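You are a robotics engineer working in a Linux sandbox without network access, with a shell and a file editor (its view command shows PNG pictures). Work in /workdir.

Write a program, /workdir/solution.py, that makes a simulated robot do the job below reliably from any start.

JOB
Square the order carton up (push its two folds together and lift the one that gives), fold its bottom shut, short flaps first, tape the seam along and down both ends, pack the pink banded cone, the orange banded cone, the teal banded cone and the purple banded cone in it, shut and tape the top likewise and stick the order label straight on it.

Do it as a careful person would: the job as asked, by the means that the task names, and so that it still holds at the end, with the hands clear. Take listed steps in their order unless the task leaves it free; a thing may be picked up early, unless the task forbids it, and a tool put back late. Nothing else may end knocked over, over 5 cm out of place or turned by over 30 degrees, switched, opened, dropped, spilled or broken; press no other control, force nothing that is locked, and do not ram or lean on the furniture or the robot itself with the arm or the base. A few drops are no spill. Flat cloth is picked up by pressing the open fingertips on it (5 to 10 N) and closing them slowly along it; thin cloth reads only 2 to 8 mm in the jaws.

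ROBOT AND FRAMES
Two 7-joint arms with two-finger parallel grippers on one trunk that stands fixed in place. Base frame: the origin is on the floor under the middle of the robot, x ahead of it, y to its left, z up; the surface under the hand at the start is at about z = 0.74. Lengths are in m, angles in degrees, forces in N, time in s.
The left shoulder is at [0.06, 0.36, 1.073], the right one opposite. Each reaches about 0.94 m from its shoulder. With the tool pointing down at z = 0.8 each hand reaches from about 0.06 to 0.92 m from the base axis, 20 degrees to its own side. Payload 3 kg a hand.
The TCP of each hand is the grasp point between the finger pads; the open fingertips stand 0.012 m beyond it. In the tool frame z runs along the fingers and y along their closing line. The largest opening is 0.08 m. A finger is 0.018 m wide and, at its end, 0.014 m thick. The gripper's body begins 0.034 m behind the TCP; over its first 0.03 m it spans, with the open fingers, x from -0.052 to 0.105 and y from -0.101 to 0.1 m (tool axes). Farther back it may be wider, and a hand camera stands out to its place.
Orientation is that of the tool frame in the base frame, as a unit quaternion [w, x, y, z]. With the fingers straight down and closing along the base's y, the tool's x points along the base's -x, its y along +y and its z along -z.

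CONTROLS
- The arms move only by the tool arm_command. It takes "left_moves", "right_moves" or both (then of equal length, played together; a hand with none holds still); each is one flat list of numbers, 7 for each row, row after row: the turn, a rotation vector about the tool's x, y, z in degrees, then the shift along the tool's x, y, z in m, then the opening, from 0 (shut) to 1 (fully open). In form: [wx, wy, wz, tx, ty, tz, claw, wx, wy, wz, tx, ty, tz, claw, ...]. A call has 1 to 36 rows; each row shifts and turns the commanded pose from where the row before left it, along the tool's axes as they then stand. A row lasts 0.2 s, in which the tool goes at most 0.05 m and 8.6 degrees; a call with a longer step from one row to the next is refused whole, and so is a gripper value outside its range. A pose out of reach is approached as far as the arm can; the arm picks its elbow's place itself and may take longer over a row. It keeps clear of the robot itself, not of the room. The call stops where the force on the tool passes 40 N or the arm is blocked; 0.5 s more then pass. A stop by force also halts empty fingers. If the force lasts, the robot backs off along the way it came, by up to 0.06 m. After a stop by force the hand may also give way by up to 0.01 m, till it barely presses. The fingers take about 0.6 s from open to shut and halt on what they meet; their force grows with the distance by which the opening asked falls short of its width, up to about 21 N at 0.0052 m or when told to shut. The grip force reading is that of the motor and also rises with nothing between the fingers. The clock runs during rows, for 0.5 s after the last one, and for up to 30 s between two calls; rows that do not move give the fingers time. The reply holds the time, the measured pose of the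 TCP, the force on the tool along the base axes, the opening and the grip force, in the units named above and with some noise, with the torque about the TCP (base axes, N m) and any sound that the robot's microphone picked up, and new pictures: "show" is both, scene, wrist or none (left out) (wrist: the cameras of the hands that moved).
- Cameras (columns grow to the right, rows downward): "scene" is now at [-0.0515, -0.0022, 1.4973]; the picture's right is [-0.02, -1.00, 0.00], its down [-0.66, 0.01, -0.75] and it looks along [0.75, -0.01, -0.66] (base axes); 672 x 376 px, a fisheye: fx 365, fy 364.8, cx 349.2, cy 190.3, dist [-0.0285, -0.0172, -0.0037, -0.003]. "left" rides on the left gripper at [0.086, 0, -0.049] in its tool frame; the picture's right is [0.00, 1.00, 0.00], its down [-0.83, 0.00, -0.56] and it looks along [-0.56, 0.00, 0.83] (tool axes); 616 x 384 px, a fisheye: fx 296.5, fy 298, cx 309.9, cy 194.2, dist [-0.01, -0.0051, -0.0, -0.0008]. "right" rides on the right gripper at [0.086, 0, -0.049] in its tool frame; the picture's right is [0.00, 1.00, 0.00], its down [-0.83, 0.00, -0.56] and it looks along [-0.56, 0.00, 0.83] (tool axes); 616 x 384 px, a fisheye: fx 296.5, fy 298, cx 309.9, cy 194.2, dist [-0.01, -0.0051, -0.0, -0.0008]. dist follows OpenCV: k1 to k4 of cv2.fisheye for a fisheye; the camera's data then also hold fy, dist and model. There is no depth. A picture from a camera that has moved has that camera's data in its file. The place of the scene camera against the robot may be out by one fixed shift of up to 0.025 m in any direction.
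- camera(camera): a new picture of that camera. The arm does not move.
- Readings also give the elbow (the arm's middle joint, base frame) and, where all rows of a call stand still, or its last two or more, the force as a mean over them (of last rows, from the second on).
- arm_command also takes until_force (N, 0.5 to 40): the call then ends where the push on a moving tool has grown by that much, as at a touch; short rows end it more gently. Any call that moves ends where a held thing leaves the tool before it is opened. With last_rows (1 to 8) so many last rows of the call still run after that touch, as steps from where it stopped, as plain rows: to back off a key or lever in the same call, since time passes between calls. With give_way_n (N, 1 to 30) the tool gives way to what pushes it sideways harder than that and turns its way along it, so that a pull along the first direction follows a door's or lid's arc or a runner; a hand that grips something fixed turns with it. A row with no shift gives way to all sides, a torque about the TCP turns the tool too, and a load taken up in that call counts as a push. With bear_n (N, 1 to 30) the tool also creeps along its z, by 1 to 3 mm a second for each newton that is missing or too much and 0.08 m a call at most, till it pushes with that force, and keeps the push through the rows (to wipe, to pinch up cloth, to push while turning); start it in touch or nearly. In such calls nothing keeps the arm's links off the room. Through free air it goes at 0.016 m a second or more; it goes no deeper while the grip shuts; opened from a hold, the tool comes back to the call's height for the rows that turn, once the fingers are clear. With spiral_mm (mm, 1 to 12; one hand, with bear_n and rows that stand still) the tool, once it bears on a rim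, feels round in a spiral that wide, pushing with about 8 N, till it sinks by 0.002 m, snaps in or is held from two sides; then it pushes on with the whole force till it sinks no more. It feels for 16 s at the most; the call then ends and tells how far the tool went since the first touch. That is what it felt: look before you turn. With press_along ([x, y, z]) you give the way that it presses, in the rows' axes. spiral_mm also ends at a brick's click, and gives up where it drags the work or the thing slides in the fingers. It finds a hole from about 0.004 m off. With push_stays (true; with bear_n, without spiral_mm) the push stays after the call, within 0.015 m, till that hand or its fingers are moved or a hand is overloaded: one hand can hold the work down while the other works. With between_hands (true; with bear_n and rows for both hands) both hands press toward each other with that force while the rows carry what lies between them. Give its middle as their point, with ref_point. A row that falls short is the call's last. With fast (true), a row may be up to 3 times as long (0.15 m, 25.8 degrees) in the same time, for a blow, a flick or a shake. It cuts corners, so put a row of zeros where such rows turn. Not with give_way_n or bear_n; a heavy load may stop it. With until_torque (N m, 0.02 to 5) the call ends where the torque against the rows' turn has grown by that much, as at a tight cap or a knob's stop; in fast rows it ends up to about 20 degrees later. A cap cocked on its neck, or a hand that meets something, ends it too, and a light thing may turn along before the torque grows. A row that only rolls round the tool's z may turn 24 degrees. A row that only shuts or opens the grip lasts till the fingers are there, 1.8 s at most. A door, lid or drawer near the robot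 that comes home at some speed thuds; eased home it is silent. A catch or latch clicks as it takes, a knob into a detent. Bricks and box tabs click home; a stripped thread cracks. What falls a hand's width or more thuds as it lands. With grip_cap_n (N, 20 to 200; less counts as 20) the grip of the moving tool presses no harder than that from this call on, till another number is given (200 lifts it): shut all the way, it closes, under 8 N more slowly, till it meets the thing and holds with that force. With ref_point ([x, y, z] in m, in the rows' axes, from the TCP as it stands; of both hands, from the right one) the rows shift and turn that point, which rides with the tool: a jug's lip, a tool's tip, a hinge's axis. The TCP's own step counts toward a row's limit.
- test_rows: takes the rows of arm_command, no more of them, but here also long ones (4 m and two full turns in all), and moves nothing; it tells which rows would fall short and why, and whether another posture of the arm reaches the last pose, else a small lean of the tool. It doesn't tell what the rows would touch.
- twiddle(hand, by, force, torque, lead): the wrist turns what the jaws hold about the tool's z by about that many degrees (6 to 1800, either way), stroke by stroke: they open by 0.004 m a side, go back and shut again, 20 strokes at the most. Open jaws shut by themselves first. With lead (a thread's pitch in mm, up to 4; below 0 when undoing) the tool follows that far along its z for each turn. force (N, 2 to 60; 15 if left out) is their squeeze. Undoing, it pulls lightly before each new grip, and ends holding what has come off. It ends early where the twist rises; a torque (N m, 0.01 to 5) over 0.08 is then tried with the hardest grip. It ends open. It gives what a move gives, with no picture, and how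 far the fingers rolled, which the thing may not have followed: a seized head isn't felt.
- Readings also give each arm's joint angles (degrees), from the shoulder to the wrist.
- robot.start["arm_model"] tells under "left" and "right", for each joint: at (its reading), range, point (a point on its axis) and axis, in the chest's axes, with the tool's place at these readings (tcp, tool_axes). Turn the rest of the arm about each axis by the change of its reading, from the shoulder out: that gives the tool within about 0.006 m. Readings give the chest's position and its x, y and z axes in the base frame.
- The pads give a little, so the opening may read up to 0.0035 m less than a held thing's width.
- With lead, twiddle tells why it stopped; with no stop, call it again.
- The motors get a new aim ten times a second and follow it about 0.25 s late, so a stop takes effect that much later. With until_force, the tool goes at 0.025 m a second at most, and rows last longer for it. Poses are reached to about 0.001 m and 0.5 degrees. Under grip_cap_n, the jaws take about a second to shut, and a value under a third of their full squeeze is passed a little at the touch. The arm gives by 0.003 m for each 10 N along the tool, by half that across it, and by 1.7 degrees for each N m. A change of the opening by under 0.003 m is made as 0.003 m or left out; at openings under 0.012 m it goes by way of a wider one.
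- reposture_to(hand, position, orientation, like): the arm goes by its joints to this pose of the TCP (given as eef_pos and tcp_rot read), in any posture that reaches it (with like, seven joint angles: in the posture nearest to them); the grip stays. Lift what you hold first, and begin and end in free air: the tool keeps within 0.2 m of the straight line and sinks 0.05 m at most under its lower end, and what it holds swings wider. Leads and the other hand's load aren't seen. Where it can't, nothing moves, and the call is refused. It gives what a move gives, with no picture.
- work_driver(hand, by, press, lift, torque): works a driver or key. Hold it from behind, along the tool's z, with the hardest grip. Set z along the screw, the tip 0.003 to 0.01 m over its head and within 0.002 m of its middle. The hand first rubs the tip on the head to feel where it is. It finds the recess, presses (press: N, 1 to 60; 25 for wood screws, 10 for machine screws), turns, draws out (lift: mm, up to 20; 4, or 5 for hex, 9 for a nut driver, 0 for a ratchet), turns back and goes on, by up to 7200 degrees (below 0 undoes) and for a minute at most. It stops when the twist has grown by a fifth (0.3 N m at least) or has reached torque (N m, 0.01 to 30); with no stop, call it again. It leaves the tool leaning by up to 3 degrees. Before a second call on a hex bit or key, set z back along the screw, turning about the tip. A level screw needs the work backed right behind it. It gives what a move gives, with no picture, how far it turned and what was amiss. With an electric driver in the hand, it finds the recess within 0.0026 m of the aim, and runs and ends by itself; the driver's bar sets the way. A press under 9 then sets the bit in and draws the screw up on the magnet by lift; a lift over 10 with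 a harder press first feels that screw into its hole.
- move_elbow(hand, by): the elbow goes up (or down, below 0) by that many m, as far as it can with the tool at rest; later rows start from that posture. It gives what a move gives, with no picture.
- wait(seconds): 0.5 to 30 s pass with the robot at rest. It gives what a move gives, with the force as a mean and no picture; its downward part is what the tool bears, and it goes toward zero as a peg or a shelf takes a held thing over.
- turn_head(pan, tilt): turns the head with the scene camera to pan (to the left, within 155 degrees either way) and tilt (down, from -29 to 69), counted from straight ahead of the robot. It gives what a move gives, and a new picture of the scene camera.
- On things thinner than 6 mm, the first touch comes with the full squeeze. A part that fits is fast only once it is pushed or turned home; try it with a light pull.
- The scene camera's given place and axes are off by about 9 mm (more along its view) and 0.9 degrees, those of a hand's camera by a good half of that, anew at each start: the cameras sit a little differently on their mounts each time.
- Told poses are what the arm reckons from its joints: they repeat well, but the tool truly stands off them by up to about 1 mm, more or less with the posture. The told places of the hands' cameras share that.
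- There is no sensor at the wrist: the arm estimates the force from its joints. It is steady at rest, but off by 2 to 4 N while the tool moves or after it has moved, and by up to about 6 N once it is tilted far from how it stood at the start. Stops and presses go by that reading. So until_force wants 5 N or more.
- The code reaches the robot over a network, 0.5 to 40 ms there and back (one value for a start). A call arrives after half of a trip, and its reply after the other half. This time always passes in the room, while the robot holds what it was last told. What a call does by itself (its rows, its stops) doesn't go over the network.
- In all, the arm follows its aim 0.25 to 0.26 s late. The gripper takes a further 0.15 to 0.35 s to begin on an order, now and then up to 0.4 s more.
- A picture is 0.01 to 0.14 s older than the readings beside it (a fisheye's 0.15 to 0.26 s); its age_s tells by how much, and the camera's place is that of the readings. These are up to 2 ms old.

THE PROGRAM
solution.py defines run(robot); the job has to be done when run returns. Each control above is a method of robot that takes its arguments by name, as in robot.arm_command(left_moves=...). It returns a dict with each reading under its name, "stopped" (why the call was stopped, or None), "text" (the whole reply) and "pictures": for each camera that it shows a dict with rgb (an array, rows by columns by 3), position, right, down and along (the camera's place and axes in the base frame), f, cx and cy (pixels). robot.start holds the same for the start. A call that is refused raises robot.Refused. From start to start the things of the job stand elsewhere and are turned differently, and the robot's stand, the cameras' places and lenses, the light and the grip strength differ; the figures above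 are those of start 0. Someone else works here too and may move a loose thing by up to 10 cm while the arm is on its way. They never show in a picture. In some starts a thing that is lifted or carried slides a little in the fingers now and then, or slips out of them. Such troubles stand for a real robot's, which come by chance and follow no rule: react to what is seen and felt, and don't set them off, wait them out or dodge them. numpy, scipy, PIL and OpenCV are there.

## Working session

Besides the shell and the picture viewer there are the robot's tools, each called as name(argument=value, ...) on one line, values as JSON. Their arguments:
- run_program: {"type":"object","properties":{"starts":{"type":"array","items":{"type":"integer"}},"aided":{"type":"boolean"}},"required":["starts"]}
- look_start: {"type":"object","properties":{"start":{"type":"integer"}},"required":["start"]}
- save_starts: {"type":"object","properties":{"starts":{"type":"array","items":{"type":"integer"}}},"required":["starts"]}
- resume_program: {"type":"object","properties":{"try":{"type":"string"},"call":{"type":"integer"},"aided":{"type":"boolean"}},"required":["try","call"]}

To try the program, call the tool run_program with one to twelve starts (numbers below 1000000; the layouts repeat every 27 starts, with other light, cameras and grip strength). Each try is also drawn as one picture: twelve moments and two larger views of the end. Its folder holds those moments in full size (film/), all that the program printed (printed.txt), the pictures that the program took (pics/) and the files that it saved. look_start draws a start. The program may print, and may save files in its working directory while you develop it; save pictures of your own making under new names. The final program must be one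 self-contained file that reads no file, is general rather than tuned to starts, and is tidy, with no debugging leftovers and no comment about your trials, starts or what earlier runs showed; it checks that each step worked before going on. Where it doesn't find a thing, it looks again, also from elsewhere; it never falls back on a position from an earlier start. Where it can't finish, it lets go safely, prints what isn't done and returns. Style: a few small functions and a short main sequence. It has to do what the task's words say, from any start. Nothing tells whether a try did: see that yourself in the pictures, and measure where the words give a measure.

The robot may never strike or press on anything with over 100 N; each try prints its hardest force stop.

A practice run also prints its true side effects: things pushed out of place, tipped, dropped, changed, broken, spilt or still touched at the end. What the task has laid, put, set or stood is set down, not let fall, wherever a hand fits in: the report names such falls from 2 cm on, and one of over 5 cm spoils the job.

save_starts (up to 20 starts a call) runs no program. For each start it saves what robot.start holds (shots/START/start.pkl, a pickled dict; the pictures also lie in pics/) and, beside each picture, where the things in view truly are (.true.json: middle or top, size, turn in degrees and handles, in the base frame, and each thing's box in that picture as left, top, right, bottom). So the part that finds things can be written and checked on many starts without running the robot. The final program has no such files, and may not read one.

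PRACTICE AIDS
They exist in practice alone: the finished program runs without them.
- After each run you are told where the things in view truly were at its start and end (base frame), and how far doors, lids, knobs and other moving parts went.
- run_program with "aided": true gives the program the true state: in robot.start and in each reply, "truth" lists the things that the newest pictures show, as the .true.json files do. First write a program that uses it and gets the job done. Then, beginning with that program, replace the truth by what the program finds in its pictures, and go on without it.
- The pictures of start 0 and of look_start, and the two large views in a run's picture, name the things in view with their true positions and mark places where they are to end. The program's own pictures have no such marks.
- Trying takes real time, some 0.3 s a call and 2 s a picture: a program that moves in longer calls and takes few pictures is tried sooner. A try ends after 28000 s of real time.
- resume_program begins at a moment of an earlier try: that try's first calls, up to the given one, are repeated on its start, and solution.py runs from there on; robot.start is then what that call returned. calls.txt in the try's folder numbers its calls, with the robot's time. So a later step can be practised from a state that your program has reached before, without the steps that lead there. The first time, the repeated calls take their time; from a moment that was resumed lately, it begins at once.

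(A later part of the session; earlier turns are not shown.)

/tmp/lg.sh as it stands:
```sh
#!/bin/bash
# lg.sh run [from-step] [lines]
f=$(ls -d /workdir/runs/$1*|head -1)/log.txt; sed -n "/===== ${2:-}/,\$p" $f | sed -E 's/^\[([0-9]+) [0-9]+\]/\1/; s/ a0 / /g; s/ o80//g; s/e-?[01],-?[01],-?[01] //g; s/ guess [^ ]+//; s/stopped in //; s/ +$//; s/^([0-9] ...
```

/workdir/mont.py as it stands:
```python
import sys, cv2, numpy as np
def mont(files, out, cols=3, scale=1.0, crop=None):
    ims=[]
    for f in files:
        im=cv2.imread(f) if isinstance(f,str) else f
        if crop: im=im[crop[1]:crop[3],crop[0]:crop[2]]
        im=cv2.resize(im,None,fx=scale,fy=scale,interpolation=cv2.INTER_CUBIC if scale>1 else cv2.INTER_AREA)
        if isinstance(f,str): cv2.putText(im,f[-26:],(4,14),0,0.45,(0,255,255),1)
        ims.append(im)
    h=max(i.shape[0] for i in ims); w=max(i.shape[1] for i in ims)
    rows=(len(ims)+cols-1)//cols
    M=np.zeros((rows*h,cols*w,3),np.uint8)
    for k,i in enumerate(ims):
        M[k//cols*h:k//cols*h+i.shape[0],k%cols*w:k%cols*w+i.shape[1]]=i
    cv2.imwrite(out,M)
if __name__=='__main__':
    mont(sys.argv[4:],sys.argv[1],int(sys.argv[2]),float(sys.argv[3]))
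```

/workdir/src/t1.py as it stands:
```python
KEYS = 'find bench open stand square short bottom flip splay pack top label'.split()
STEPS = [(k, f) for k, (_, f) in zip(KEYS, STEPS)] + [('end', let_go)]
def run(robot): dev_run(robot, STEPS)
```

```bash
cd /workdir; cat src/c_room.py src/d_paths.py
```

```text
# ---------------------------------------------------------------- the room

CONES = ("pink", "orange", "teal", "purple")
SEARCH = {"edge": (table_shape, (0.42, 0, 0), (0.18, 0, 0)), "leaflet": (leaflet_shape, (0.85, 0.1, 0), (0.22, 0.3, 25)),
          "gun": (gun_shape, (0.72, 0.3, 0), (0.25, 0.3, 40)), "label": (label_shape, (0.68, -0.1, 0), (0.27, 0.4, 45)),
          "carton": (lambda _: lying_shape(2), (0.6, 0.1, 0), (0.25, 0.3, 45)),
          **{colour: (cone_shape(colour), (0.6, -0.1, 0), (0.35, 0.65, 0)) for colour in CONES}}
# Boxes (s, s, t, t, z, z) to keep out of; those that end under the table's top count only for the carton's footprint.
BLOCKS = {"edge": [(-1, -0.045, -2, 2, -1, -0.04)], "leaflet": [(0, 0.3, -0.21, 0.21, -1, 0.268)],
          "gun": [(-0.295, -0.15, 0.01, 0.06, -1, 0.046), (-0.16, -0.05, 0.004, 0.114, -1, 0.058),
                  (-0.06, 0.012, -0.012, 0.04, -1, 0.058)],
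          "label": [(-0.034, 0.086, -0.059, 0.059, -1, 0.076), (-0.057, 0, -0.038, 0.038, 0.065, 0.076),
                    (-0.057, 0, -0.038, 0.038, -1, -0.04)],
          **{colour: [(-0.021, 0.021, -0.021, 0.021, -1, 0.095)] for colour in CONES}}
LANES = {"gun": (-0.215, -0.15, -0.075, 0.14, -1, -0.04), "label": (-0.2, -0.04, -0.11, 0.06, -1, -0.04)}    # to take them by
HAND = np.vstack([lattice((-0.01, 0.01), (-0.056, 0.056), TIP), lattice((-0.024, 0.024), np.linspace(-0.1, 0.1, 7), -0.034),
                  lattice([-0.052], (-0.035, 0, 0.035), -0.045), lattice((0.055, 0.086), (-0.025, 0.025), -0.049),
                  lattice([0.105], (-0.025, 0.025), -0.067), ring(-0.13 * Z, 0.05, 6), ring(-0.22 * Z, 0.06, 6)])


def clear_fit(fit):
    return fit.cover > 0.5 and fit.sharpness > 0.3


def swept(paths, body=HAND):
    return np.vstack([point + body @ axes.T for path in paths.values() for point, axes in path])


class Room:
    """Where each thing was last seen, and the search for places with room to work."""

    def __init__(self, bot):
        self.bot, self.spots, self.pictures, self.angle = bot, {}, [], 0

    def survey(self, shift):
        """Takes pictures of the whole table, from three sides with each hand; the first ones also calibrate the cameras."""
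        bot, views, shots = self.bot, {}, []
        for hand, side in SIDE.items():
            eyes = [((0.43, 0.25, 1.27), (0.64, 0.22), X), ((0.55, 0.42, 1.2), (0.58, 0.15), -Y * side),
                    ((0.5, 0.12, 1.16), (0.62, 0.32), X * 0.6 + Y * side * 0.8)]
            views[hand] = [view_pose((vec(*eye) + shift) * [1, side, 1], (vec(*target, TABLE) + shift) * [1, side, 1], down)
                           for eye, target, down in (eyes if side > 0 else [eyes[0], eyes[2], eyes[1]])]
        bot.fly(views, claw=1)
        for poses in zip(*views.values()):
            bot.move(dict(zip(views, poses)))
            shots += [(hand, bot.picture(hand).data) for hand in SIDE]
        if not self.spots:
            calibrate(bot, shots)
        self.pictures = [Picture(data, bot.mount[hand], bot.white[hand]) for hand, data in shots]

    def find_all(self):
        for shift in (vec(0, 0, 0), vec(0.08, 0.1, 0), vec(-0.04, 0.05, 0.03)):
            self.survey(shift)
            fits = {name: locate(self.pictures, *search) for name, search in SEARCH.items() if name not in self.spots}
            self.spots.update({name: fit.spot for name, fit in fits.items() if clear_fit(fit)})
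            if len(self.spots) == len(SEARCH):
                return
        raise Failed("not found: " + ", ".join(set(SEARCH) - set(self.spots)))

    def search(self, name, turn):
        """Looks all over the table for a thing that was lost, and takes the likeliest spot."""
        self.survey(0 * Z)
        self.spots[name] = locate(self.pictures, SEARCH[name][0], (0.6, -0.05, 0), (0.35, 0.7, turn)).spot
        return self.spots[name]

    def overhead(self, spot, height):
        """Two pictures of a spot from above with the right hand."""
        views = [view_pose(spot.at(z=height) + Y * aside, spot.at() - Y * 0.03, -Y) for aside in (-0.05, 0.05)]
        self.bot.fly({"right": views})
        pictures = [self.bot.picture("right")]
        self.bot.move({"right": views[1]})
        return pictures + [self.bot.picture("right")]

    def look(self, name, shape, angles=(90, 90), hands=SIDE, reach=0.13):
        """Finds a thing anew about where it should be, from other sides too if it isn't plain to see."""
        guess, pictures = self.spots[name], []
        for back, aside in ((0.08, 0.22), (0.0, 0.3), (0.18, 0.16)):
            self.bot.fly({hand: view_pose(vec(guess.x - back, guess.y + aside * SIDE[hand], 1.25),
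                                          vec(guess.x + 0.06, guess.y, 0.85), X) for hand in hands})
            pictures += [self.bot.picture(hand) for hand in hands]
            fit = len(pictures) > 1 and locate(pictures, shape, guess, (reach, reach, 40), angles)
            if fit and clear_fit(fit):
                self.spots[name], self.pictures, self.angle = fit.spot, pictures, fit.angle
                return fit
        raise Failed("the " + name + " is not to be seen as it should be")

    def approach(self, name, hand, hover):
        """Takes the hand to hover(spot) over a thing and follows it till it is seen to stay there."""
        shape = SEARCH[name][0]
        for _ in range(5):
            spot = self.spots[name]
            self.bot.move({hand: hover(spot)})
            fit = locate([self.bot.picture(hand)], shape, spot, (0.12, 0.12, 0 if name in CONES else 30))
            if not clear_fit(fit):
                self.look(name, shape, hands=[hand], reach=0.25)
                self.bot.fly({hand: hover(self.spots[name])})
                continue
            self.spots[name] = fit.spot
            if fit.spot.near(spot, 0.008, 4):
                return fit.spot
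        raise Failed("the " + name + " doesn't stay in sight")

    def gaps(self, points, without=(), lane=None):
        """For each block that stands on the table, how near the points (last axis but one) come to it."""
        gaps = []
        for name, blocks in BLOCKS.items():
            if name in self.spots and name not in without:
                s, t, z = np.moveaxis(self.spots[name].local(points).astype(np.float32), -1, 0)
                if name == "leaflet":
                    s = s - LEAFLET_SLOPE * np.maximum(z, 0)
                gaps += [reduce(np.maximum, (s0 - s, s - s1, t0 - t, t - t1, z0 - z, z - z1)).min(-1)
                         for s0, s1, t0, t1, z0, z1 in (blocks + [LANES[name]] if name == lane else blocks)]
        return np.array(gaps)

    def crowding(self, tries, body, without=(), lane=None):
        """How tight it is for the body's points at each try: about 1 where something touches."""
        return np.exp(np.minimum(-self.gaps(spread_out(body, tries), without, lane) / 0.009, 5)).sum(0)

    def strain(self, tries, paths):
        """How near the paths at each try come to the arms' reach, near or far, or to the other shoulder: about 1 at the limit."""
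        cost = 0
        for hand, path in paths.items():
            tips, wrists = (spread_out(np.array([point - back * axes[:, 2] for point, axes in path]), tries) for back in (0, 0.207))
            shoulder = self.bot.arms[hand].points[1]
            arms, fingers = wrists - shoulder, (tips - wrists) / 0.207
            reach = np.hypot((arms * fingers).sum(-1), np.linalg.norm(np.cross(arms, fingers), axis=-1) - 0.088)
            across = np.linalg.norm(wrists[..., :2] - shoulder[:2] * [1, -1], axis=-1)
            beyond = np.max([0.222 - reach, reach - 0.725, 0.17 - wrists[..., 0], 0.215 - across], (0, 2))
            cost += np.exp(np.minimum(beyond / 0.015, 5))
        return cost

    def tightness(self, pose, colour):
        """How hard it is for the right hand to be at a pose on the cone of that colour."""
        gap = self.gaps(pose[0] + HAND @ pose[1].T, [colour, "edge"]).min()
        over = {"right": [(pose[0] * [1, 1, 0] + Z * 0.19, pose[1])]}
        return round(np.exp(-min(gap, 0.02) / 0.009) + self.strain(np.zeros((1, 4)), over)[0], 1)

    def plan(self, need, wish):
        """The spot near the wished one that best meets a need, and the cost of any spot."""
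        body = np.unique(np.round(np.vstack([need.body, swept(need.paths)]) / 0.004), axis=0) * 0.004

        def cost(tries):
            total = self.crowding(tries, body, CONES, need.takes) + self.strain(tries, need.paths)
            total += 0.3 * ((tries[:, 2] - np.mean(need.yaws)) / np.ptp(need.yaws) * 2) ** 4
            return total + np.linalg.norm((tries[:, :3] - wish[:3]) / [0.5, 0.5, 150], axis=1)

        best = anneal(lambda tries, _: -cost(tries), vec(0.38, -0.2, need.yaws[0], 0), vec(0.7, 0.21, need.yaws[1], 0), 4000)
        return Spot(*best[:3]), lambda spot: cost(vec(*spot[:3], 0)[None])[0]

    def route(self, body, start, goal):
        """Spots on the way from start to goal, bent so that the body slides clear of everything."""
        line, parts = np.array(between(start, goal, 10))[:, None], np.linspace(0.1, 1, 10)[:, None, None]

        def ways(bends):
            return line + 4 * parts * (1 - parts) * bends

        def score(bends, _):
            tight = self.crowding(ways(bends).reshape(-1, 4), body).reshape(10, -1).mean(0)
            return -tight - np.linalg.norm(bends / [0.5, 0.5, 150, 1], axis=1)

        return [Spot(*way[0]) for way in ways(anneal(score, -vec(0.1, 0.1, 20, 0), vec(0.1, 0.1, 20, 0), 500))]


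# ---------------------------------------------------------------- paths, each in the frame of the thing it works on

def slanted(way, degrees, x):
    """The tool's axes with the fingers along a level way, dipped by that much."""
    return frame(way * cos(degrees) - Z * sin(degrees), x)


def footprint(points):
    """Points all over a carton with these corners, below the table's top so that its edge counts too."""
    inner = [point * part for point in points for part in (0, 0.5)]
    return np.vstack(outline(*points, points[0], piece=0.09) + inner) * [1, 1, 0] - 0.05 * Z


def drag_paths(up):
    """Shut fingertips on both ends of the flat carton."""
    return pair(tip_pose(vec(0, 0.15, 0.014 + up), rot(X, 8) @ frame(-Z, Y)))


def fold_paths(angle, gap):
    """Fingertips against the folds of the lying carton that is opened by the angle.

    The fingers lean so that the left ones push only the lower sheet and the right ones only the upper.
    The left hand gives way as the rising wall meets its palm."""
    def tip(side, t, z, lean):
        axes = rot(X, lean) @ frame(-Z, Y * side)
        return [tip_pose(vec(0, side * (t + gap), z) + 0.009 * axes[:, 0], axes)]

    palm = max(0, 0.034 - 0.055 * cos(angle) / sin(angle))
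    height = 0.15 * sin(angle) + np.interp(angle, (10, 30, 55, 86), (0.002, -0.004, -0.005, -0.007))
    return {"left": tip(1, 0.183 + palm, 0.002 + palm / 2, -6),
            "right": tip(-1, 0.033 + 0.15 * cos(angle) + 0.008 * sin(angle), height, np.interp(angle, (12, 45), (-8, 0)))}


def pinch_path(angle, side):
    """The hand of that side on its way to the upper bottom flap of the lying carton."""
    point, axes = vec(-0.117, 0.12 - 0.15 * cos(angle), 0.012 + 0.15 * sin(angle)), slanted(X, 35, Y * side) @ rot(Y, 15)
    ready = point - 0.05 * axes[:, 2], axes
    return [raised(ready, 0.06), ready, (point, axes)]


def stand_path(angle, side):
    point, axes = pinch_path(angle, side)[-1]
    pivot = vec(0.135, point[1], 0)
    return [(pivot + rot(Y, turn) @ (point - pivot) - X * 0.2 * turn / 90 + Z * min(0.015, turn / 1000),
             rot(Y, turn * 55 / 90) @ axes) for turn in np.linspace(7.5, 90, 12)]


def diagonal(angle):
    """Half the standing carton's diagonal between its first folds, and its turn from the long walls."""
    corner = corners(angle, 0)[0]
    return np.linalg.norm(corner), np.degrees(np.arctan2(corner[1], corner[0]))


def corner_pose(angle, gap=0.0):
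    """Shut fingertips on a fold of the standing carton, whose diagonal lies along t."""
    return tip_pose(vec(0, diagonal(angle)[0] + 0.002 + gap, 0.16), slanted(-Y, 12, Z))


def clasp(height, gap, roll=0.0, dip=7):
    """Fingertips on both long walls, nearly level so that their pads bear, with the hands rolled about t."""
    return {hand: [tip_pose(vec(0, (0.08 + gap) * side, height), rot(Y, roll) @ slanted(-Y * side, dip * cos(roll), Z))]
            for hand, side in SIDE.items()}


def high_clasp(top, gap):
    """Just under the shut carton's top and toward its near end, to keep the hands off the things beside it."""
    return Spot(-0.04, 0, 0, 0).paths(clasp(top - 0.013, gap, dip=13))


def flap_pose(hinge, out, angle, radius, axes, face, gap=0.0, finger=0):
    """Fingertips on the outer (face 1) or inner (-1) side of a flap that is folded inward by that angle."""
    along, normal = Z * cos(angle) - out * sin(angle), (out * cos(angle) + Z * sin(angle)) * face
    gap += 0.002 + 0.009 * abs(normal @ axes[:, 0]) + 0.007 * abs(normal @ axes[:, 1])
    if face > 0:
        lean = np.degrees(np.arcsin(-axes[:, 2] @ out))
        gap += (FLAP - radius) * np.tan(np.radians(max(0, -angle - lean)))
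    return tip_pose(hinge + radius * along + gap * normal + finger * 0.047 * axes[:, 1] * np.sign(axes[:, 1] @ out), axes)


def short_pose(top, angle, face, gap=0.0):
    axes = rot(Y, 5) @ frame(-Z, Y * cos(20) + X * sin(20))
    radius = np.interp(angle, (0, 90, 170), (0.058, 0.04, 0.033))
    return flap_pose(vec(0.107, 0, top - 0.004), X, angle, radius, axes, face, gap, finger=1)


def long_pose(top, angle, face, gap=0.0):
    axes = slanted(-Y, 27 if face > 0 else 75, Y)
    return flap_pose(vec(0, 0.077, top), Y, angle, np.interp(angle, (0, 90), (0.058, 0.038)), axes, face, gap)


def pin_pose(top, s, t, heading, lean, up):
    """Fingertips on the shut flaps, pointing toward the heading."""
    way = rot(Z, heading) @ X
    return tip_pose(vec(s, t, top + 0.002 + 0.009 * sin(lean) + up), slanted(way, 90 - lean, -way))


ROLLER = vec(0.184, 0.034, 0)    # the tape gun's roller, from the grasp on its handle
HUB = vec(0.0772, -0.027, -0.0246)    # and the middle of its roll's upper face
PRYING = 0.00035                 # the jaws open by this for each degree that the handle is twisted between them
WAY_IN = [(0.03, 0.06, 0, 0.14), (-0.06, 0.04, 0, 0.04), (-0.135, 0.03, -3), (-0.135, -0.05, -3)]
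NEAR_END = [(-0.12, -depth, -3) for depth in (0.05, 0.03, 0.01)]    # the roller's places and leans on the end walls
FAR_END = [(0.12, -depth, 58) for depth in (0.012, 0.031, 0.05)]
DROOP = 14                       # the gun's weight turns it in the jaws, by up to twice this
GUN = np.vstack([ring(ROLLER + Z * z, 0.012, 4) for z in (-0.03, 0.03)] + [ring(vec(0.077, -0.026, z), 0.056) for z in (-0.03, 0.03)]
                + [lattice((-0.11, -0.06), (-0.012, 0.012), 0)]) @ rot(Y, DROOP)


def roller_pose(top, s, z, lean, t=0.0, slide=0.0, droop=DROOP, pry=0.0):
    """The left hand with the gun's roller at s along the seam and z over it, the handle leaning forward.

    The gun has slid along the jaws, drooped between them and pried them apart by the last three."""
    axes = rot(Y, lean) @ frame(-Y, -Z)
    return vec(s, t, top + z) - axes @ (ROLLER + X * slide), axes @ rot(Z, pry) @ rot(Y, droop)


def handle_pose(up=0.0, ahead=0.0):
    """The left hand round the lying gun's handle, leaning back so that its camera can see the roll."""
    return vec(ahead - 0.182, 0.033, 0.03 + up), frame(-Z, X) @ rot(Y, 8)


def packing_poses(s, t):
    """The axes to take a cone with, and the pose that stands it there with the hand clear of the walls."""
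    axes, lean = rot(X, 333 * t - 5) @ frame(-Z, -Y), rot(Y, -7 * np.sign(s))
    return axes, (vec(s, t, 0.008) + lean @ Z * 0.086, lean @ axes)


def label_pose(point, dip):
    return point, slanted(X, dip, -Y) @ rot(Y, 15)


def lay_path():
    """The label's near end, as the label is rolled down beside the seam."""
    steps = [(0.057 - 0.106 * cos(slope), 0.106 * sin(slope), dip) for slope, dip in ((44, 35), (36, 35), (28, 38), (20, 42))]
    return [label_pose(vec(s, -0.037, UPRIGHT + 0.002 + z), dip) for s, z, dip in steps + [(-0.043, 0.03, 48)]]


# What a step wants room for, how the carton may be turned for it, and what is to be taken from beside the carton.
Need = namedtuple("Need", "paths body yaws takes", defaults=(None,))
BOX = footprint(corners(90, 0))
FLAT = np.vstack(rectangle((-0.135, 0.135), (-0.183, 0.183), 0) + [lattice((-0.07, 0, 0.07), np.linspace(-0.12, 0.12, 5), 0)])
STANDING = Spot(0, 0.03, 0, 0).paths({"right": pinch_path(29, -1) + stand_path(29, -1)[::4]})    # opening moves it to the left
OPENING = Need(joined(fold_paths(2, 0.01), fold_paths(86, 0), STANDING),
               np.vstack([FLAT, lattice((-0.11, 0.09), (-0.07, 0.17), -0.05), vec(-0.02, -0.19, -0.05)]), (-50, 28))
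LABELLING = Need(joined({"right": lay_path()}, high_clasp(UPRIGHT, 0.025)), BOX, (-15, 25), "label")
LIFTING = Need(joined(*[clasp(height, gap, -180) for height, gap in ((0.155, 0.025), (0.117, 0.025), (0.117, 0))]), BOX, (-12, 20))
LOWERING = Need(joined(clasp(0.08, 0.025), clasp(0.08, 0)), BOX, (-12, 20))


def sealing(top):
    first = 0 if top == INVERTED else -55
    gun = {"left": [roller_pose(top, *place) for place in (*WAY_IN[::3], (-0.1, 0.01, 12), (0.125, -0.05, 58))]}
    flaps = pair(raised(short_pose(top, first / 2, 1, 0.012), 0.035), long_pose(top, first, 1, 0.015))
    return Need(joined(gun, flaps), np.vstack([BOX, swept(gun, GUN)]), (-4, 20), "gun")


SQUARING_TURN = 15               # the carton is turned to the right by this much while it is squared


def squaring():
    """In the frame that has the squared carton's diagonal along t."""
    start, square = Spot(0, 0, SQUARING_TURN, 0), Spot(0, 0, 90 - diagonal(90)[1], 0)
    thin, wide = (Spot(0, 0, 90 - diagonal(angle)[1], 0).place(footprint(corners(angle, 0))) for angle in (22, 125))
    paths = joined(start.paths(pair(corner_pose(22, 0.04))), pair(corner_pose(80, 0.04)),
                   square.paths(pair(raised(short_pose(INVERTED, 0, 1, 0.012), 0.035), short_pose(INVERTED, 170, 1))))
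    return Need(paths, np.vstack([start.place(thin), start.place(wide) + 0.06 * Z, wide + 0.06 * Z, square.place(BOX)]), (-35, -10))
```

```bash
cd /workdir; cat src/a_core.py
```

```text
"""Squares up the order carton, tapes its bottom, packs four cones, tapes its top and labels it."""
from collections import namedtuple
from contextlib import suppress
from functools import reduce
from itertools import combinations

import cv2
import numpy as np
from scipy import ndimage, optimize
from scipy.spatial.transform import Rotation

X, Y, Z = np.eye(3)
SIDE = {"left": 1, "right": -1}
TABLE = 0.74
CRUISE = 1.13                    # a hand at this height clears everything on the table
TIP = 0.012                      # the fingertips stand this far beyond the TCP
LENS = np.array([0.086, 0, -0.049])
LENS_AXES = np.array([[0, -0.8268, -0.5625], [1, 0, 0], [0, -0.5625, 0.8268]])


class Failed(Exception):
    """A step could not be done."""


# ---------------------------------------------------------------- geometry

def vec(*values):
    return np.array(values, float)


def unit(v):
    return np.asarray(v, float) / np.linalg.norm(v)


def sin(degrees):
    return np.sin(np.radians(degrees))


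def cos(degrees):
    return np.cos(np.radians(degrees))


def rot(axis, degrees):
    return Rotation.from_rotvec(unit(axis) * np.radians(degrees)).as_matrix()


def frame(z, x):
    """The tool's axes with the fingers along z and the camera's side toward x."""
    z = unit(z)
    x = unit(x - z * np.dot(x, z))
    return np.column_stack([x, np.cross(z, x), z])


def tip_pose(point, axes):
    return point - TIP * axes[:, 2], axes


def raised(pose, by):
    return pose[0] + Z * by, pose[1]


def pair(*poses):
    """A path of the left hand about a thing's middle, with the right hand opposite."""
    half = rot(Z, 180)
    return {"left": list(poses), "right": [(half @ point, half @ axes) for point, axes in poses]}


def above(paths, by):
    """The first pose of each path, raised."""
    return {hand: [raised(path[0], by)] for hand, path in paths.items()}


def joined(*parts):
    return {hand: [pose for part in parts for pose in part.get(hand, [])] for hand in SIDE
            if any(hand in part for part in parts)}


def view_pose(eye, target, down):
    """The tool's pose that has its camera at eye, looking at target."""
    along = unit(target - eye)
    down = unit(down - along * np.dot(down, along))
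    axes = np.column_stack([np.cross(down, along), down, along]) @ LENS_AXES.T
    return eye - axes @ LENS, frame(axes[:, 2], axes[:, 0])


class Spot(namedtuple("Spot", "x y yaw z", defaults=(0.0, TABLE))):
    """A level frame: s is its forward axis and t the one to its left."""

    @property
    def s(self):
        return vec(cos(self.yaw), sin(self.yaw), 0)

    @property
    def t(self):
        return vec(-sin(self.yaw), cos(self.yaw), 0)

    def at(self, s=0.0, t=0.0, z=0.0):
        return vec(self.x, self.y, self.z + z) + self.s * s + self.t * t

    def place(self, points):
        return self.at() + np.asarray(points) @ np.array([self.s, self.t, Z])

    def local(self, points):
        return (np.asarray(points) - self.at()) @ np.array([self.s, self.t, Z]).T

    def pose(self, pose):
        return self.place(pose[0]), rot(Z, self.yaw) @ pose[1]

    def paths(self, paths):
        return {hand: [self.pose(pose) for pose in path] for hand, path in paths.items()}

    def shifted(self, s=0.0, t=0.0, turn=0.0, z=0.0):
        return Spot(*self.at(s, t)[:2], self.yaw + turn, self.z + z)

    def toward(self, other, part):
        return Spot(*(vec(*self) * (1 - part) + vec(*other) * part))

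    def near(self, other, distance, degrees):
        return np.hypot(self.x - other.x, self.y - other.y) < distance and abs(self.yaw - other.yaw) < degrees


def between(start, end, count):
    return [start.toward(end, part) for part in np.linspace(0, 1, count + 1)[1:]]


# ---------------------------------------------------------------- the robot

class Arm:
    """The kinematics of one arm, to choose a posture that lasts through a whole path."""

    def __init__(self, start, hand):
        model, chest = start["arm_model"][hand], np.array(start["chest position"])
        self.home, self.limits = np.array(model["at"]), np.array(model["range"]) + [4, -4]
        self.points, self.axes = np.array(model["point"]) + chest, np.array([unit(a) for a in model["axis"]])
        self.tool = np.array(model["tcp"]) + chest, np.array(model["tool_axes"]).T

    def forward(self, joints):
        turn, shift, points, axes = np.eye(3), np.zeros(3), [], []
        steps = Rotation.from_rotvec(self.axes * np.radians(joints - self.home)[:, None]).as_matrix()
        for axis, point, step in zip(self.axes, self.points, steps):
            points.append(turn @ point + shift)
            axes.append(turn @ axis)
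            turn, shift = turn @ step, shift + turn @ (point - step @ point)
        return turn @ self.tool[0] + shift, turn @ self.tool[1], np.array(points), np.array(axes)

    def inverse(self, pose, joints):
        for _ in range(30):
            tcp, tool, points, axes = self.forward(joints)
            error = np.r_[pose[0] - tcp, 0.3 * Rotation.from_matrix(pose[1] @ tool.T).as_rotvec()]
            jacobian = np.vstack([np.cross(axes, tcp - points).T, 0.3 * axes.T])
            inverse = jacobian.T @ np.linalg.inv(jacobian @ jacobian.T + 1e-4 * np.eye(6))
            elbow_up = vec(0, 0, -0.3 * np.radians(joints[2]), 0, 0, 0, 0)
            step = np.degrees(inverse @ error + (np.eye(7) - inverse @ jacobian) @ elbow_up)
            joints = np.clip(joints + step * min(1, 25 / (np.abs(step).max() + 1e-9)), *self.limits.T)
            if np.abs(step).max() < 0.2:
                break
        return joints, np.linalg.norm(error)

    def posture(self, path):
        """The joint angles at the path's first pose from which the rest is the easiest."""
        choices = []
        for seed in ((10, 15, 0, 115, roll, 60, spin) for roll in (-90, 0, 90) for spin in (-150, -45, 60)):
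            joints = first = self.inverse(path[0], vec(*seed))[0]
            cost = 0
            for pose in path:
                joints, error = self.inverse(pose, joints)
                margin = min((joints - self.limits[:, 0]).min(), (self.limits[:, 1] - joints).min())
                cost += 100 * error + (abs(joints[2]) + abs(joints[4])) / 300 + max(0, 16 - margin) / 30
            choices.append((cost, list(first)))
        return min(choices)[1]


class Bot:
    """The robot, moved by poses (position, axes) in the base frame."""

    def __init__(self, robot):
        self.robot, self.reply, self.heard = robot, robot.start, ""
        self.arms = {hand: Arm(robot.start, hand) for hand in SIDE}
        self.aim = {hand: self.pose(hand) for hand in SIDE}
        self.claw = {hand: min(1.0, self.opening(hand) / 0.08) for hand in SIDE}
        self.mount = {hand: np.zeros(6) for hand in SIDE}
        self.white = {hand: np.zeros(3) for hand in SIDE}
        self.pinning = None      # the hand that has to stay where it is, holding flaps down

    def pose(self, hand):
        w, *xyz = self.reply[hand + "_tcp_rot"]
        return vec(*self.reply[hand + "_eef_pos"]), Rotation.from_quat([*xyz, w]).as_matrix()

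    def force(self, hand):
        return vec(*self.reply[hand + "_force"])

    def opening(self, hand):
        return self.reply[hand + "_opening"]

    def lag(self, hand):
        """How far the hand stands off its commanded place."""
        return self.pose(hand)[0] - self.aim[hand][0]

    def call(self, control, **arguments):
        self.reply = getattr(self.robot, control)(**arguments)
        self.heard += "".join(line for line in self.reply["text"].splitlines() if line.startswith("heard"))
        return not self.reply["stopped"]

    def rows(self, paths, step, turn):
        """Straight paths cut into rows of equal number: for each hand a list of (row, pose after it)."""
        now, rows = dict(self.aim), {hand: [] for hand in paths}
        for goals in zip(*paths.values()):
            legs = {hand: (goal[0] - now[hand][0], Rotation.from_matrix(now[hand][1].T @ goal[1]).as_rotvec())
                    for hand, goal in zip(paths, goals)}
            count = int(max(max(np.linalg.norm(shift) / step, np.degrees(np.linalg.norm(spin)) / turn)
                            for shift, spin in legs.values()) * 0.999) + 1
            for hand, (shift, spin) in legs.items():
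                for _ in range(count):
                    position, axes = now[hand]
                    now[hand] = position + shift / count, axes @ Rotation.from_rotvec(spin / count).as_matrix()
                    rows[hand].append(([*np.degrees(spin / count), *(axes.T @ shift / count), self.claw[hand]], now[hand]))
        return rows

    def move(self, paths, step=0.045, turn=8, claw=None, again=True, **options):
        """Plays a pose or a list of poses for each hand named; False if that was stopped."""
        paths = {hand: path if isinstance(path, list) else [path] for hand, path in paths.items()}
        if claw is not None:
            self.claw.update(dict.fromkeys(paths, claw))
        rows = self.rows(paths, step, turn)
        moves = {hand + "_moves": [float(v) for row, _ in rows[hand][:36] for v in row] for hand in rows}
        free = self.call("arm_command", **moves, **options)
        astray = [hand for hand in rows if not free or hand + " hand out of reach" in self.reply["text"]]
        self.aim.update({hand: self.pose(hand) if hand in astray else rows[hand][:36][-1][1] for hand in rows})
        rest = {hand: [pose for _, pose in rows[hand][36:]] for hand in rows}
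        if free and any(rest.values()):
            return self.move(rest, step, turn, **options)
        if free and astray and again:
            return self.move({hand: path[-1] for hand, path in paths.items()}, step, turn, again=False, **options)
        return free

    def shift(self, shifts, **options):
        return self.move({hand: (self.aim[hand][0] + by, self.aim[hand][1]) for hand, by in shifts.items()}, **options)

    def grip(self, hand, claw):
        self.shift({hand: 0 * Z}, claw=claw)
        return self.opening(hand)

    def clear(self, busy=SIDE):
        """Takes the hands up and out to their own sides, above everything on the table; an idle one goes farther out."""
        self.move({hand: [raised(pose, max(0, CRUISE - pose[0][2])), (self.perch(hand, 0.27 if hand in busy else 0.45), pose[1])]
                   for hand, pose in self.aim.items() if hand != self.pinning})

    @staticmethod
    def perch(hand, aside):
        return vec(0.5, aside * SIDE[hand], 1.18)

    def fly(self, paths, claw=None):
        """Goes by way of the perch to the first pose of each path, in a posture that suits the whole path."""
        paths = {hand: path if isinstance(path, list) else [path] for hand, path in paths.items()}
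        self.clear(paths)
        for hand, path in paths.items():
            pose = self.perch(hand, 0.27 if len(paths) > 1 else np.clip(path[0][0][1] * SIDE[hand], 0.1, 0.4)), path[0][1]
            x, y, z, w = Rotation.from_matrix(pose[1]).as_quat().tolist()
            try:
                free = self.call("reposture_to", hand=hand, position=pose[0].tolist(), orientation=[w, x, y, z],
                                 like=[float(v) for v in self.arms[hand].posture([pose] + path)])
                self.aim[hand] = pose if free else self.pose(hand)
            except self.robot.Refused:
                self.move({hand: pose})
        return self.move({hand: path[0] for hand, path in paths.items()}, claw=claw)

    def press(self, ways, force, stiffness, reach):
        """Moves the hands along their ways till they push with that force; False if nothing resists within reach."""
        def push():
            return np.mean([-self.force(hand) @ way for hand, way in ways.items()])

        free, gone = push(), 0
        while push() - free < force - 1.5:
            step = (force - push() + free) / stiffness
            gone += step
            if gone > reach or not self.shift({hand: way * step for hand, way in ways.items()}, step=0.004):
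                return False
        return True

    def picture(self, hand):
        self.call("wait", seconds=0.5)
        data = self.robot.camera(camera=hand)["pictures"][hand]
        return Picture(data, self.mount[hand], self.white[hand])
```

```bash
cd /workdir; cat src/f_seal.py
```

```text
PLACES = (0.02, 0.048), (-0.02, 0.016), (0.02, -0.016), (-0.02, -0.048)    # of the cones in the carton


def flap_angle(room, top, out, least=-80, **options):
    """Finds the carton and how far its short or long upper flaps are folded inward."""
    return room.look("carton", flaps_shape(top, out), (least, 110), **options).angle


def fold_short(room, top):
    """Folds the short flaps so far in that they stay level."""
    bot = room.bot
    for attempt in attempts("the short flaps would not stay folded", 4):
        angle, spot = flap_angle(room, top, X), room.spots["carton"]
        if angle > 85.5:
            return
        ready, most = short_pose(top, angle, 1, 0.012), 174 + 3 * attempt
        fold = [short_pose(top, a, 1) for a in [*np.linspace(angle, most, 15), most, most, most, 140, 120, 90]]
        bot.fly(spot.paths(pair(raised(ready, 0.035), ready, *fold[::4])), claw=1)
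        if bot.move(spot.paths(pair(ready)), until_force=10):
            bot.move(spot.paths(pair(*fold, raised(fold[-1], 0.1))), step=0.02)


def fold_long(room, top, angle):
    """Shuts the long flaps and leaves the right hand holding both of them down; False if something was in the way."""
    bot, spot = room.bot, room.spots["carton"]
    point, axes = long_pose(top, angle, 1, 0.015)
    fold = [long_pose(top, a, 1) for a in np.linspace(angle, 90, 12)] + [long_pose(top, 90, 1, -0.004)]
    across = [pin_pose(top, *place, 30, 0.002) for place in ((0, -0.039, 90), (0.045, -0.02, 100), (0.045, 0, 115))]
    bot.fly(spot.paths(joined(pair((point - 0.09 * axes[:, 2] + Z * 0.04, axes), *fold[::4]), {"right": across})), claw=1)
    if not (bot.move(spot.paths(pair((point, axes))), step=0.03) and bot.move(spot.paths(pair(*fold)), step=0.02)):
        return False
    bot.move(spot.paths({"left": [pin_pose(top, 0, 0.043, -90, 38, -0.008)], "right": across[:1]}), step=0.01)
    bot.move(spot.paths({"right": across[1:]}), step=0.01, turn=4)
    bot.move({"right": spot.pose(pin_pose(top, 0.045, 0, 115, 30, -0.011))}, step=0.005)
    bot.pinning = "right"
    bot.move(spot.paths({"left": [pin_pose(top, 0, t, -90, 38, up) for t, up in ((0.06, 0.03), (0.15, 0.12))]}))
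    return True


def take_gun(room):
    bot, hover = room.bot, handle_pose(0.22, 0.09)
    for _ in attempts("the tape gun could not be taken"):
        bot.fly(room.spots["gun"].paths({"left": [hover, handle_pose()]}), claw=0.8)
        spot = room.approach("gun", "left", lambda spot: spot.pose(hover))
        bot.move({"left": spot.pose(handle_pose(0.05))})
        if bot.move({"left": spot.pose(handle_pose())}, until_force=8) and 0.018 < bot.grip("left", 0) < 0.026:
            bot.move({"left": spot.pose(handle_pose(0.1))}, step=0.02)
            if bot.move({"left": spot.pose(handle_pose(0.3))}) and bot.opening("left") > 0.018:
                return
        bot.grip("left", 0.8)


def gun_slip(bot):
    """How far the gun has slid and drooped in the left hand, as the camera there sees its roll of tape."""
    picture, (point, axes) = bot.picture("left"), bot.pose("left")

    def score(tries, size):
        turns = Rotation.from_euler("y", tries[:, 2:3], degrees=True).as_matrix() @ axes.T
        hubs, width = HUB + tries[:, None, :3] * [1, 1, 0], 0.0002 + 0.006 * size
        band, beside = (point + np.hstack([ring(hubs, 0.038 + way, 72), ring(hubs, 0.0535 - way, 72)]) @ turns
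                        for way in (width, -width))
        step = np.linalg.norm(picture.sample(band) - picture.sample(beside), axis=-1)
        marks = step / (step + 0.3) + picture.sample(band, "tape")
        return np.nansum(marks, 1) / (np.isfinite(marks).sum(1) + 5)

    best = anneal(score, vec(-0.03, -0.004, -5, 0), vec(0.03, 0.004, 35, 0), 2000)
    must(bot.opening("left") > 0.018 and score(best[None], 0.3)[0] > 0.8, "the tape gun is not in the hand")
    return {"slide": best[0], "droop": best[2]}


def put_gun(room):
    """Lays the gun back in its place, first picking it up again if it was lost."""
    bot, spot, ahead = room.bot, room.spots["gun"], 0
    for _ in attempts("the tape gun could not be put back"):
        if bot.opening("left") < 0.018:
            room.search("gun", 180)
            take_gun(room)
        room.spots["gun"] = spot
        bot.fly(spot.paths({"left": [handle_pose(0.3), handle_pose()]}))
        with suppress(Failed):
            ahead = -gun_slip(bot)["slide"]
        bot.move({"left": spot.pose(handle_pose(0.11, ahead))})
        bot.move({"left": spot.pose(handle_pose(0.001, ahead))}, step=0.01)
        if bot.opening("left") > 0.018:
            bot.grip("left", 0.8)
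            bot.shift({"left": Z * 0.1})
            return


class Taping:
    """The tape gun in the left hand at the carton's upper seam."""

    def __init__(self, room, top):
        self.bot, self.spot, self.top = room.bot, room.spots["carton"], top
        self.grasp, self.shut, self.pry = gun_slip(self.bot), self.bot.opening("left"), 0

    def roll(self, *places, step=0.005, turn=8):
        poses = [self.spot.pose(roller_pose(self.top, *place, **self.grasp, pry=self.pry)) for place in places]
        self.bot.heard = ""
        must(self.bot.move({"left": poses}, step=step, turn=turn) and self.bot.opening("left") > 0.018, "the tape run broke off")
        return self.bot.heard

    def along_wall(self, way, places, effort):
        """Twists the roller onto an end wall, a little harder wherever the tape is not heard to go on."""
        self.pry = (3.5 + effort) * way
        for place in places:
            for _ in range(3):
                if "rip" in self.roll(place):
                    break
                self.pry += 1.5 * way

    def onto_top(self):
        """Takes the roller over the near corner and finds the height at which it bears on the flaps."""
        self.roll((-0.12, 0.008, -3), (-0.117, 0.019, -3))
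        self.pry = (self.bot.opening("left") - self.shut) / PRYING
        self.roll((-0.099, 0.019, -3))
        must(self.bot.press({"left": -Z}, 7.9, 2850, 0.022), "the roller found no carton")
        sunk = self.bot.aim["left"][0][2] - self.spot.z - roller_pose(self.top, 0, 0.01, -3, **self.grasp)[0][2]
        self.spot, self.pry = self.spot.shifted(z=sunk), (self.bot.opening("left") - self.shut) / PRYING


def run_tape(room, top, effort):
    """Rolls tape up the near wall, along the seam and down the far wall, and cuts it by tipping the gun."""
    bot, spot = room.bot, room.spots["carton"]
    side_pin = [spot.pose(pin_pose(top, 0, -0.058, 90, 38, up)) for up in (0.02, -0.011)]
    bot.fly(spot.paths({"left": [roller_pose(top, *place) for place in (*WAY_IN, (0, 0.01, 15), FAR_END[-1])]}))
    gun = Taping(room, top)
    gun.roll(*WAY_IN, step=0.045)
    gun.along_wall(1, NEAR_END, effort)
    gun.onto_top()
    gun.roll((-0.075, 0.01, 5))
    bot.move({"right": [raised(bot.aim["right"], 0.025), side_pin[0]]})
    bot.move({"right": side_pin[1]}, step=0.01)
    gun.roll((0, 0.01, 12), (0.104, 0.009, 25), step=0.008)
    gun.roll((0.118, 0.014, 35), (0.129, 0.008, 47), (0.129, -0.012, 58))
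    gun.along_wall(-1, FAR_END, effort)
    any("snap" in gun.roll((0.121, -0.05, lean), turn=3) for lean in (40, 35, 30))
    gun.roll((0.145, -0.05, 40))
    gun.roll((0.145, 0.05, 25), WAY_IN[0], step=0.02)


def taped(room, pictures, line):
    """Whether there is tape along a line on the carton: its colour or, where it gleams, a change from the card beside it."""
    tape, *bare = (room.spots["carton"].place(np.vstack([line + Y * t for t in ts]))
                   for ts in ((-0.006, 0.006), (-0.045, -0.045), (0.045, 0.045)))
    seen = []
    for picture in pictures:
        change = np.fmin(*(np.linalg.norm(picture.sample(tape) - picture.sample(beside), axis=-1) for beside in bare))
        seen.append((picture.sample(tape, "tape") > 0.5) | (change > 0.2))
    return np.any(seen, 0).mean() > 0.85


def tape_on_top(room, top):
    return taped(room, room.pictures, np.linspace(vec(-0.095, 0, top + 0.002), vec(0.095, 0, top + 0.002), 12))


def tape_down_end(room, top, end):
    """Whether the tape runs down the far (end 1) or near (-1) wall; its gloss can hide it from one side."""
    spot, pictures = room.spots["carton"], []
    leg = np.linspace(vec(0.109 * end, 0, top - 0.012), vec(0.109 * end, 0, top - 0.048), 3)
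    for s, t, up in ((0.195, 0.01, 0.03), (0.21, 0.06, 0.1), (0.18, -0.01, 0.01)):
        view = spot.pose((vec(s * end, t, top + up), frame(-Z, Y)))
        room.bot.fly({"left": [raised(view, 0.1), view]}, claw=0)
        room.bot.move({"left": view})
        pictures.append(room.bot.picture("left"))
        if taped(room, pictures, leg):
            return True
    return False


def seal(room, top):
    """Shuts and tapes the carton's upper end, short flaps first."""
    bot, begun = room.bot, False
    for attempt in attempts("the seam could not be taped", 4):
        angle = 40 if begun else flap_angle(room, top, Y)
        if angle < 30:
            fold_short(room, top)
        if fold_long(room, top, angle) and (begun or flap_angle(room, top, Y, 35, hands=["left"], reach=0.03) > 70):
            take_gun(room)
            with suppress(Failed):
                run_tape(room, top, 4 * attempt)
            bot.pinning, begun = None, True
            put_gun(room)
            room.look("carton", shut_shape(top))
            if tape_on_top(room, top) and all(tape_down_end(room, top, end) for end in (-1, 1)):
                return
        bot.pinning = None


def turn_over(room):
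    """Turns the carton bottom down and takes it to a place where its top can be sealed."""
    for _ in attempts("the carton could not be turned over"):
        wish = room.plan(sealing(UPRIGHT), bring(room, LIFTING, INVERTED, shut=True))[0]
        if flip(room, room.plan(LOWERING, wish)[0]):
            break
    bring(room, sealing(UPRIGHT), UPRIGHT, shut=False)


def splay(room):
    """Bends the top flaps outward, out of the packing hand's way."""
    bot, spot = room.bot, room.spots["carton"]
    for pose, most, rest in ((long_pose, -105, -50), (short_pose, -60, -20)):
        ready = pose(UPRIGHT, 0, -1, 0.008)
        bend = [pose(UPRIGHT, angle, -1) for angle in [*range(0, most - 1, -15), most + 20, rest]]
        bot.fly(spot.paths(pair(raised(ready, 0.07), *bend[::3])), claw=1)
        bot.move(spot.paths(pair(ready, *bend, raised(bend[-1], 0.08))), step=0.02)
    must(flap_angle(room, UPRIGHT, Y) < -35, "the top flaps would not stay open")


def pack(room, colour, place):
    """Stands a cone at that place (s, t) in the carton, and looks whether it is in."""
    spot, (axes, pose) = room.spots["carton"], packing_poses(*place)
    inside = spot.place(lattice(np.linspace(-0.1, 0.1, 51), np.linspace(-0.07, 0.07, 36), UPRIGHT))
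    for _ in cone_attempts(room, colour, "packed"):
        with suppress(Failed):
            pick_cone(room, colour, 0.086, [rot(Z, spot.yaw) @ axes], spot)
            put_cone(room.bot, spot.pose(pose), 0.21)
        if min(np.nansum(picture.sample(inside, colour)) for picture in room.overhead(spot, 0.45)) > 12:
            del room.spots[colour]
            return


def take_label(room):
    """Peels the label off its feeder by the end that stands proud."""
    bot, end = room.bot, vec(-0.053, 0, 0.082)
    for _ in attempts("the label could not be taken"):
        path = [label_pose(end + off, 35) for off in (Z * 0.1 - X * 0.06, -X * 0.05, 0)]
        bot.fly(joined(room.spots["label"].paths({"right": path}), room.spots["carton"].paths({"right": lay_path()})), claw=0.4)
        spot = room.approach("label", "right", lambda spot: spot.pose(path[0]))
        bot.move({"right": spot.pose(path[1])})
        bot.move({"right": spot.pose(path[2])}, step=0.01)
        bot.grip("right", 0)
        bot.move({"right": [spot.pose(label_pose(end + (s, 0, z), 35)) for s, z in ((-0.01, 0.01), (-0.03, 0.05))]}, step=0.005)
        bot.move({"right": spot.pose(label_pose(end + (-0.05, 0, 0.19), 35))}, step=0.01)
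        bare = bot.picture("right").sample(spot.place(label_shape(0).patches["white"]), "slate")
        if np.nanmean(bare) > 0.4 or bot.opening("right") > 0.0002:
            return


def stick_label(room):
    """Rolls the label down on the carton's top, beside the tape, and presses it on."""
    bot = room.bot
    spot = bring(room, LABELLING, UPRIGHT, shut=True)
    take_label(room)
    lay = lay_path()
    bot.move(spot.paths({"right": [raised(lay[0], 0.07), raised(lay[0], 0.02)]}), step=0.02, turn=4)
    bot.move(spot.paths({"right": lay}), step=0.005)
    bot.grip("right", 0.2)
    away = [label_pose(vec(s, -0.037, UPRIGHT + z), dip) for s, z, dip in ((-0.055, 0.036, 52), (-0.075, 0.042, 55), (-0.09, 0.062, 55))]
    bot.move(spot.paths({"right": away}), step=0.005)
    taps = [spot.pose(tip_pose(vec(s, -0.037, UPRIGHT + 0.004), frame(-Z, -Y))) for s in (0.04, 0, -0.04)]
    bot.move({"right": [spot.pose(raised(away[-1], 0.04)), raised(taps[0], 0.06)]}, claw=0)
    for tap in taps:
        bot.move({"right": [raised(bot.aim["right"], 0.02), raised(tap, 0.015), tap]}, step=0.01)
        bot.press({"right": -Z}, 10, 3300, 0.012)
    room.spots["label"] = spot.shifted(0, -0.037)
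    stuck = room.look("label", stuck_shape).spot
    must(stuck.near(room.spots["carton"].shifted(0, -0.037), 0.03, 6), "the label is not straight")
```

```bash
cd /workdir; /tmp/lg.sh 089_start208 "" 3000 | grep -E "plan|=====|  slip|taped" | cut -c1-160; /tmp/lg.sh 089_start208 "" 3000 | grep -E "run_tape|along_wall|onto_top" | grep -v SHORT | head -24 | cut -c1-150; ls runs | tail -20
```

```text
===== find after call 0
===== bench after call 19
===== open after call 116
  plan open_out/slide_flat 617,28,-31.2 cost 0.49 here 8.33
  plan open_out/slide_flat 618,27,-31.4 cost 0.22 here 0.22
===== stand after call 167
  plan stand_up 595,103,14.1 cost 0.36 here 183.73
  plan stand_up 611,106,-20.9 cost 0.11 here 1.73
===== square after call 177
  plan square_up 610,110,-22.7 cost 0.10 here 1138.56
===== short after call 205
  plan begin_bottom/bring 598,114,15.2 cost 0.33 here 2.80
  plan begin_bottom/bring 596,113,15.0 cost 0.24 here 0.25
===== bottom after call 251
  slip -0.8 mm 27.7 deg grip 21.9
  slip 3.6 mm 27.1 deg grip 21.9
  taped seal/tape_on_top [47, 48] True 999999999999
  taped seal/tape_down_end [49] True 999
  taped seal/tape_down_end [50] True 999
===== flip after call 370
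  plan turn_over/bring 603,108,4.5 cost 0.09 here 0.14
  plan turn_over 595,121,15.4 cost 0.42 here 0.69
  plan turn_over 591,69,9.1 cost 0.29 here 1.02
  plan turn_over/bring 590,100,13.3 cost 0.48 here 0.87
  plan turn_over/bring 591,102,13.4 cost 0.41 here 0.43
===== splay after call 412
===== pack after call 430
===== top after call 522
  slip -0.0 mm 27.4 deg grip 22.2
  slip 7.1 mm 27.5 deg grip 21.9
  taped seal/tape_on_top [82, 83] True 999999999999
  taped seal/tape_down_end [84] True 999
  taped seal/tape_down_end [85] True 999
===== label after call 649
  plan stick_label/bring 604,102,8.1 cost 0.05 here 0.07
===== end after call 696
304 run_tape/roll | l 421,83,1068 F-1,0,-6 o22 T-0.15 O22.0
305 along_wall/roll | l 435,84,1068 a1 F-4,0,-6 o22 T-0.78 O22.2  heard: rip
306 along_wall/roll | l 435,84,1087 a1 F-4,0,-8 o22 T-0.73 O22.2
307 along_wall/roll | l 435,85,1087 e-2,0,-1 a2 F-4,-2,-6 o23 T-0.77 O22.6  heard: rip
308 along_wall/roll | l 435,84,1107 a2 F-4,-3,-6 o23 T-0.80 O22.6  heard: rip
309 onto_top/roll | l 440,85,1136 F-2,-1,-6 o22 T-0.00 O22.0
310 onto_top/roll | l 457,88,1136 F-1,0,-6 o22 T-0.09 O22.0
311 onto_top/press | l 457,88,1134 F0,-2,-5 o22
312 onto_top/press | l 457,89,1132 F0,-1,-5 o22
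313 onto_top/press | l 457,89,1131 F0,-1,0 o22  heard: rip
314 onto_top/press | l 457,89,1131 e0,0,2 F0,-1,1 o22
315 run_tape/roll | l 506,98,1135 e0,1,2 F0,-1,3 o22 T-0.00 O22.0  heard: rip
316 run_tape | r 609,51,974 F0,0,1
317 run_tape | r 610,52,953 e0,0,10 F-6,-2,21
318 run_tape/roll | l 744,145,1128 a1 F-1,-1,1 o22 T-0.53 O22.0  heard: rip, rip, rip, rip, rip
320 run_tape/roll | l 828,162,1096 e-31,-4,44 a12 F1,0,-7 o22 T0.37 O22.0 !q-5,70,17,24,55,96,-45
320 run_tape/roll | l 828,162,1096 e-31,-4,44 a12 F1,0,-7 o22 T0.37 O22.0 !q-5,70,17,24,55,96,-45
322 along_wall/roll | l 828,163,1092 e-22,-2,40 a15 F0,1,-5 o22 T0.32 O22.0 !q-5,70,19,25,53,95,-45
322 along_wall/roll | l 828,163,1092 e-22,-2,40 a15 F0,1,-5 o22 T0.32 O22.0 !q-5,70,19,25,53,95,-45
324 along_wall/roll | l 828,164,1090 e-21,-1,38 a15 F0,1,-6 o22 T0.08 O22.0 !q-6,70,23,25,50,95,-44
324 along_wall/roll | l 828,164,1090 e-21,-1,38 a15 F0,1,-6 o22 T0.08 O22.0 !q-6,70,23,25,50,95,-44
326 along_wall/roll | l 828,164,1086 e-22,-1,35 a16 F0,0,-5 o22 T0.37 O22.0 !q-7,71,26,25,47,94,-43
326 along_wall/roll | l 828,164,1086 e-22,-1,35 a16 F0,0,-5 o22 T0.37 O22.0 !q-7,71,26,25,47,94,-43
328 along_wall/roll | l 828,165,1086 e-22,1,53 a17 F6,1,-1 o22 T0.33 O22.0 !q-10,72,38,26,36,93,-42
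087_start153
087_start172
087_start177
087_start202
088_start189
088_start190
088_start191
088_start192
088_start193
088_start194
088_start195
088_start197
088_start198
088_start203
089_start205
089_start206
089_start208
089_start216
089_start218
089_start224
```

```bash
cd /workdir; cat /tmp/drys.sh; ls /tmp/dry*; cat /tmp/lib.py | head -40
```

```text
cd /workdir; (python3 /tmp/dry.py src/t1.py $(seq 0 13) > /tmp/d1.txt 2>&1 ) & python3 /tmp/dry.py src/t1.py $(seq 14 26) > /tmp/d2.txt 2>&1; wait
cat /tmp/d1.txt /tmp/d2.txt | sed 's/seal\/fold_short l gap:label 3;\? \?//' | grep -v '^ *$' | cut -c1-330 | awk '/^[0-9]/{k=$1; r=""; for(i=1;i<=NF;i++) if($i=="[route" && $(i+2)+0<8) r=r" route "$(i+2); if($0~/FAILED/) print; if(r!="") print k, r; next}{print k, $0}'
/tmp/dry.py
/tmp/dry.sh
/tmp/dry2.py
/tmp/drys.sh
import pickle, glob, sys, time, os
os.chdir('/workdir'); sys.path.append('/workdir')
for f in sorted(glob.glob('/workdir/src/[a-z]_*.py')): exec(compile(open(f).read(), f, 'exec'))
np.set_printoptions(precision=4, suppress=True, linewidth=200)
from mont import mont

def loadp(f, b=None):
    d = pickle.load(open(f, 'rb')); h = d['hand']; p = Picture(d['data'], d['mount'] if b is None else b.mount[h], d.get('white', 0) if b is None else b.white[h]); p.truth = d['truth']; p.hand = h; return p
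class Fake:
    def __init__(s): s.mount = {h: np.zeros(6) for h in SIDE}; s.white = {}
def bgr(a): return np.ascontiguousarray(np.clip(np.nan_to_num(a), 0, 255).astype(np.uint8)[..., ::-1])
def draw(p, items, k=1):
    im = cv2.resize(bgr(p.data['rgb']), None, fx=k, fy=k, interpolation=cv2.INTER_CUBIC)
    for shape, spot in items:
        for l in shape.lines: cv2.polylines(im, [np.int32(((p.pixels(spot.place(l)) + .5) * k - .5) * 16)], False, (0, 255, 0), 1, cv2.LINE_AA, 4)
    return im
```

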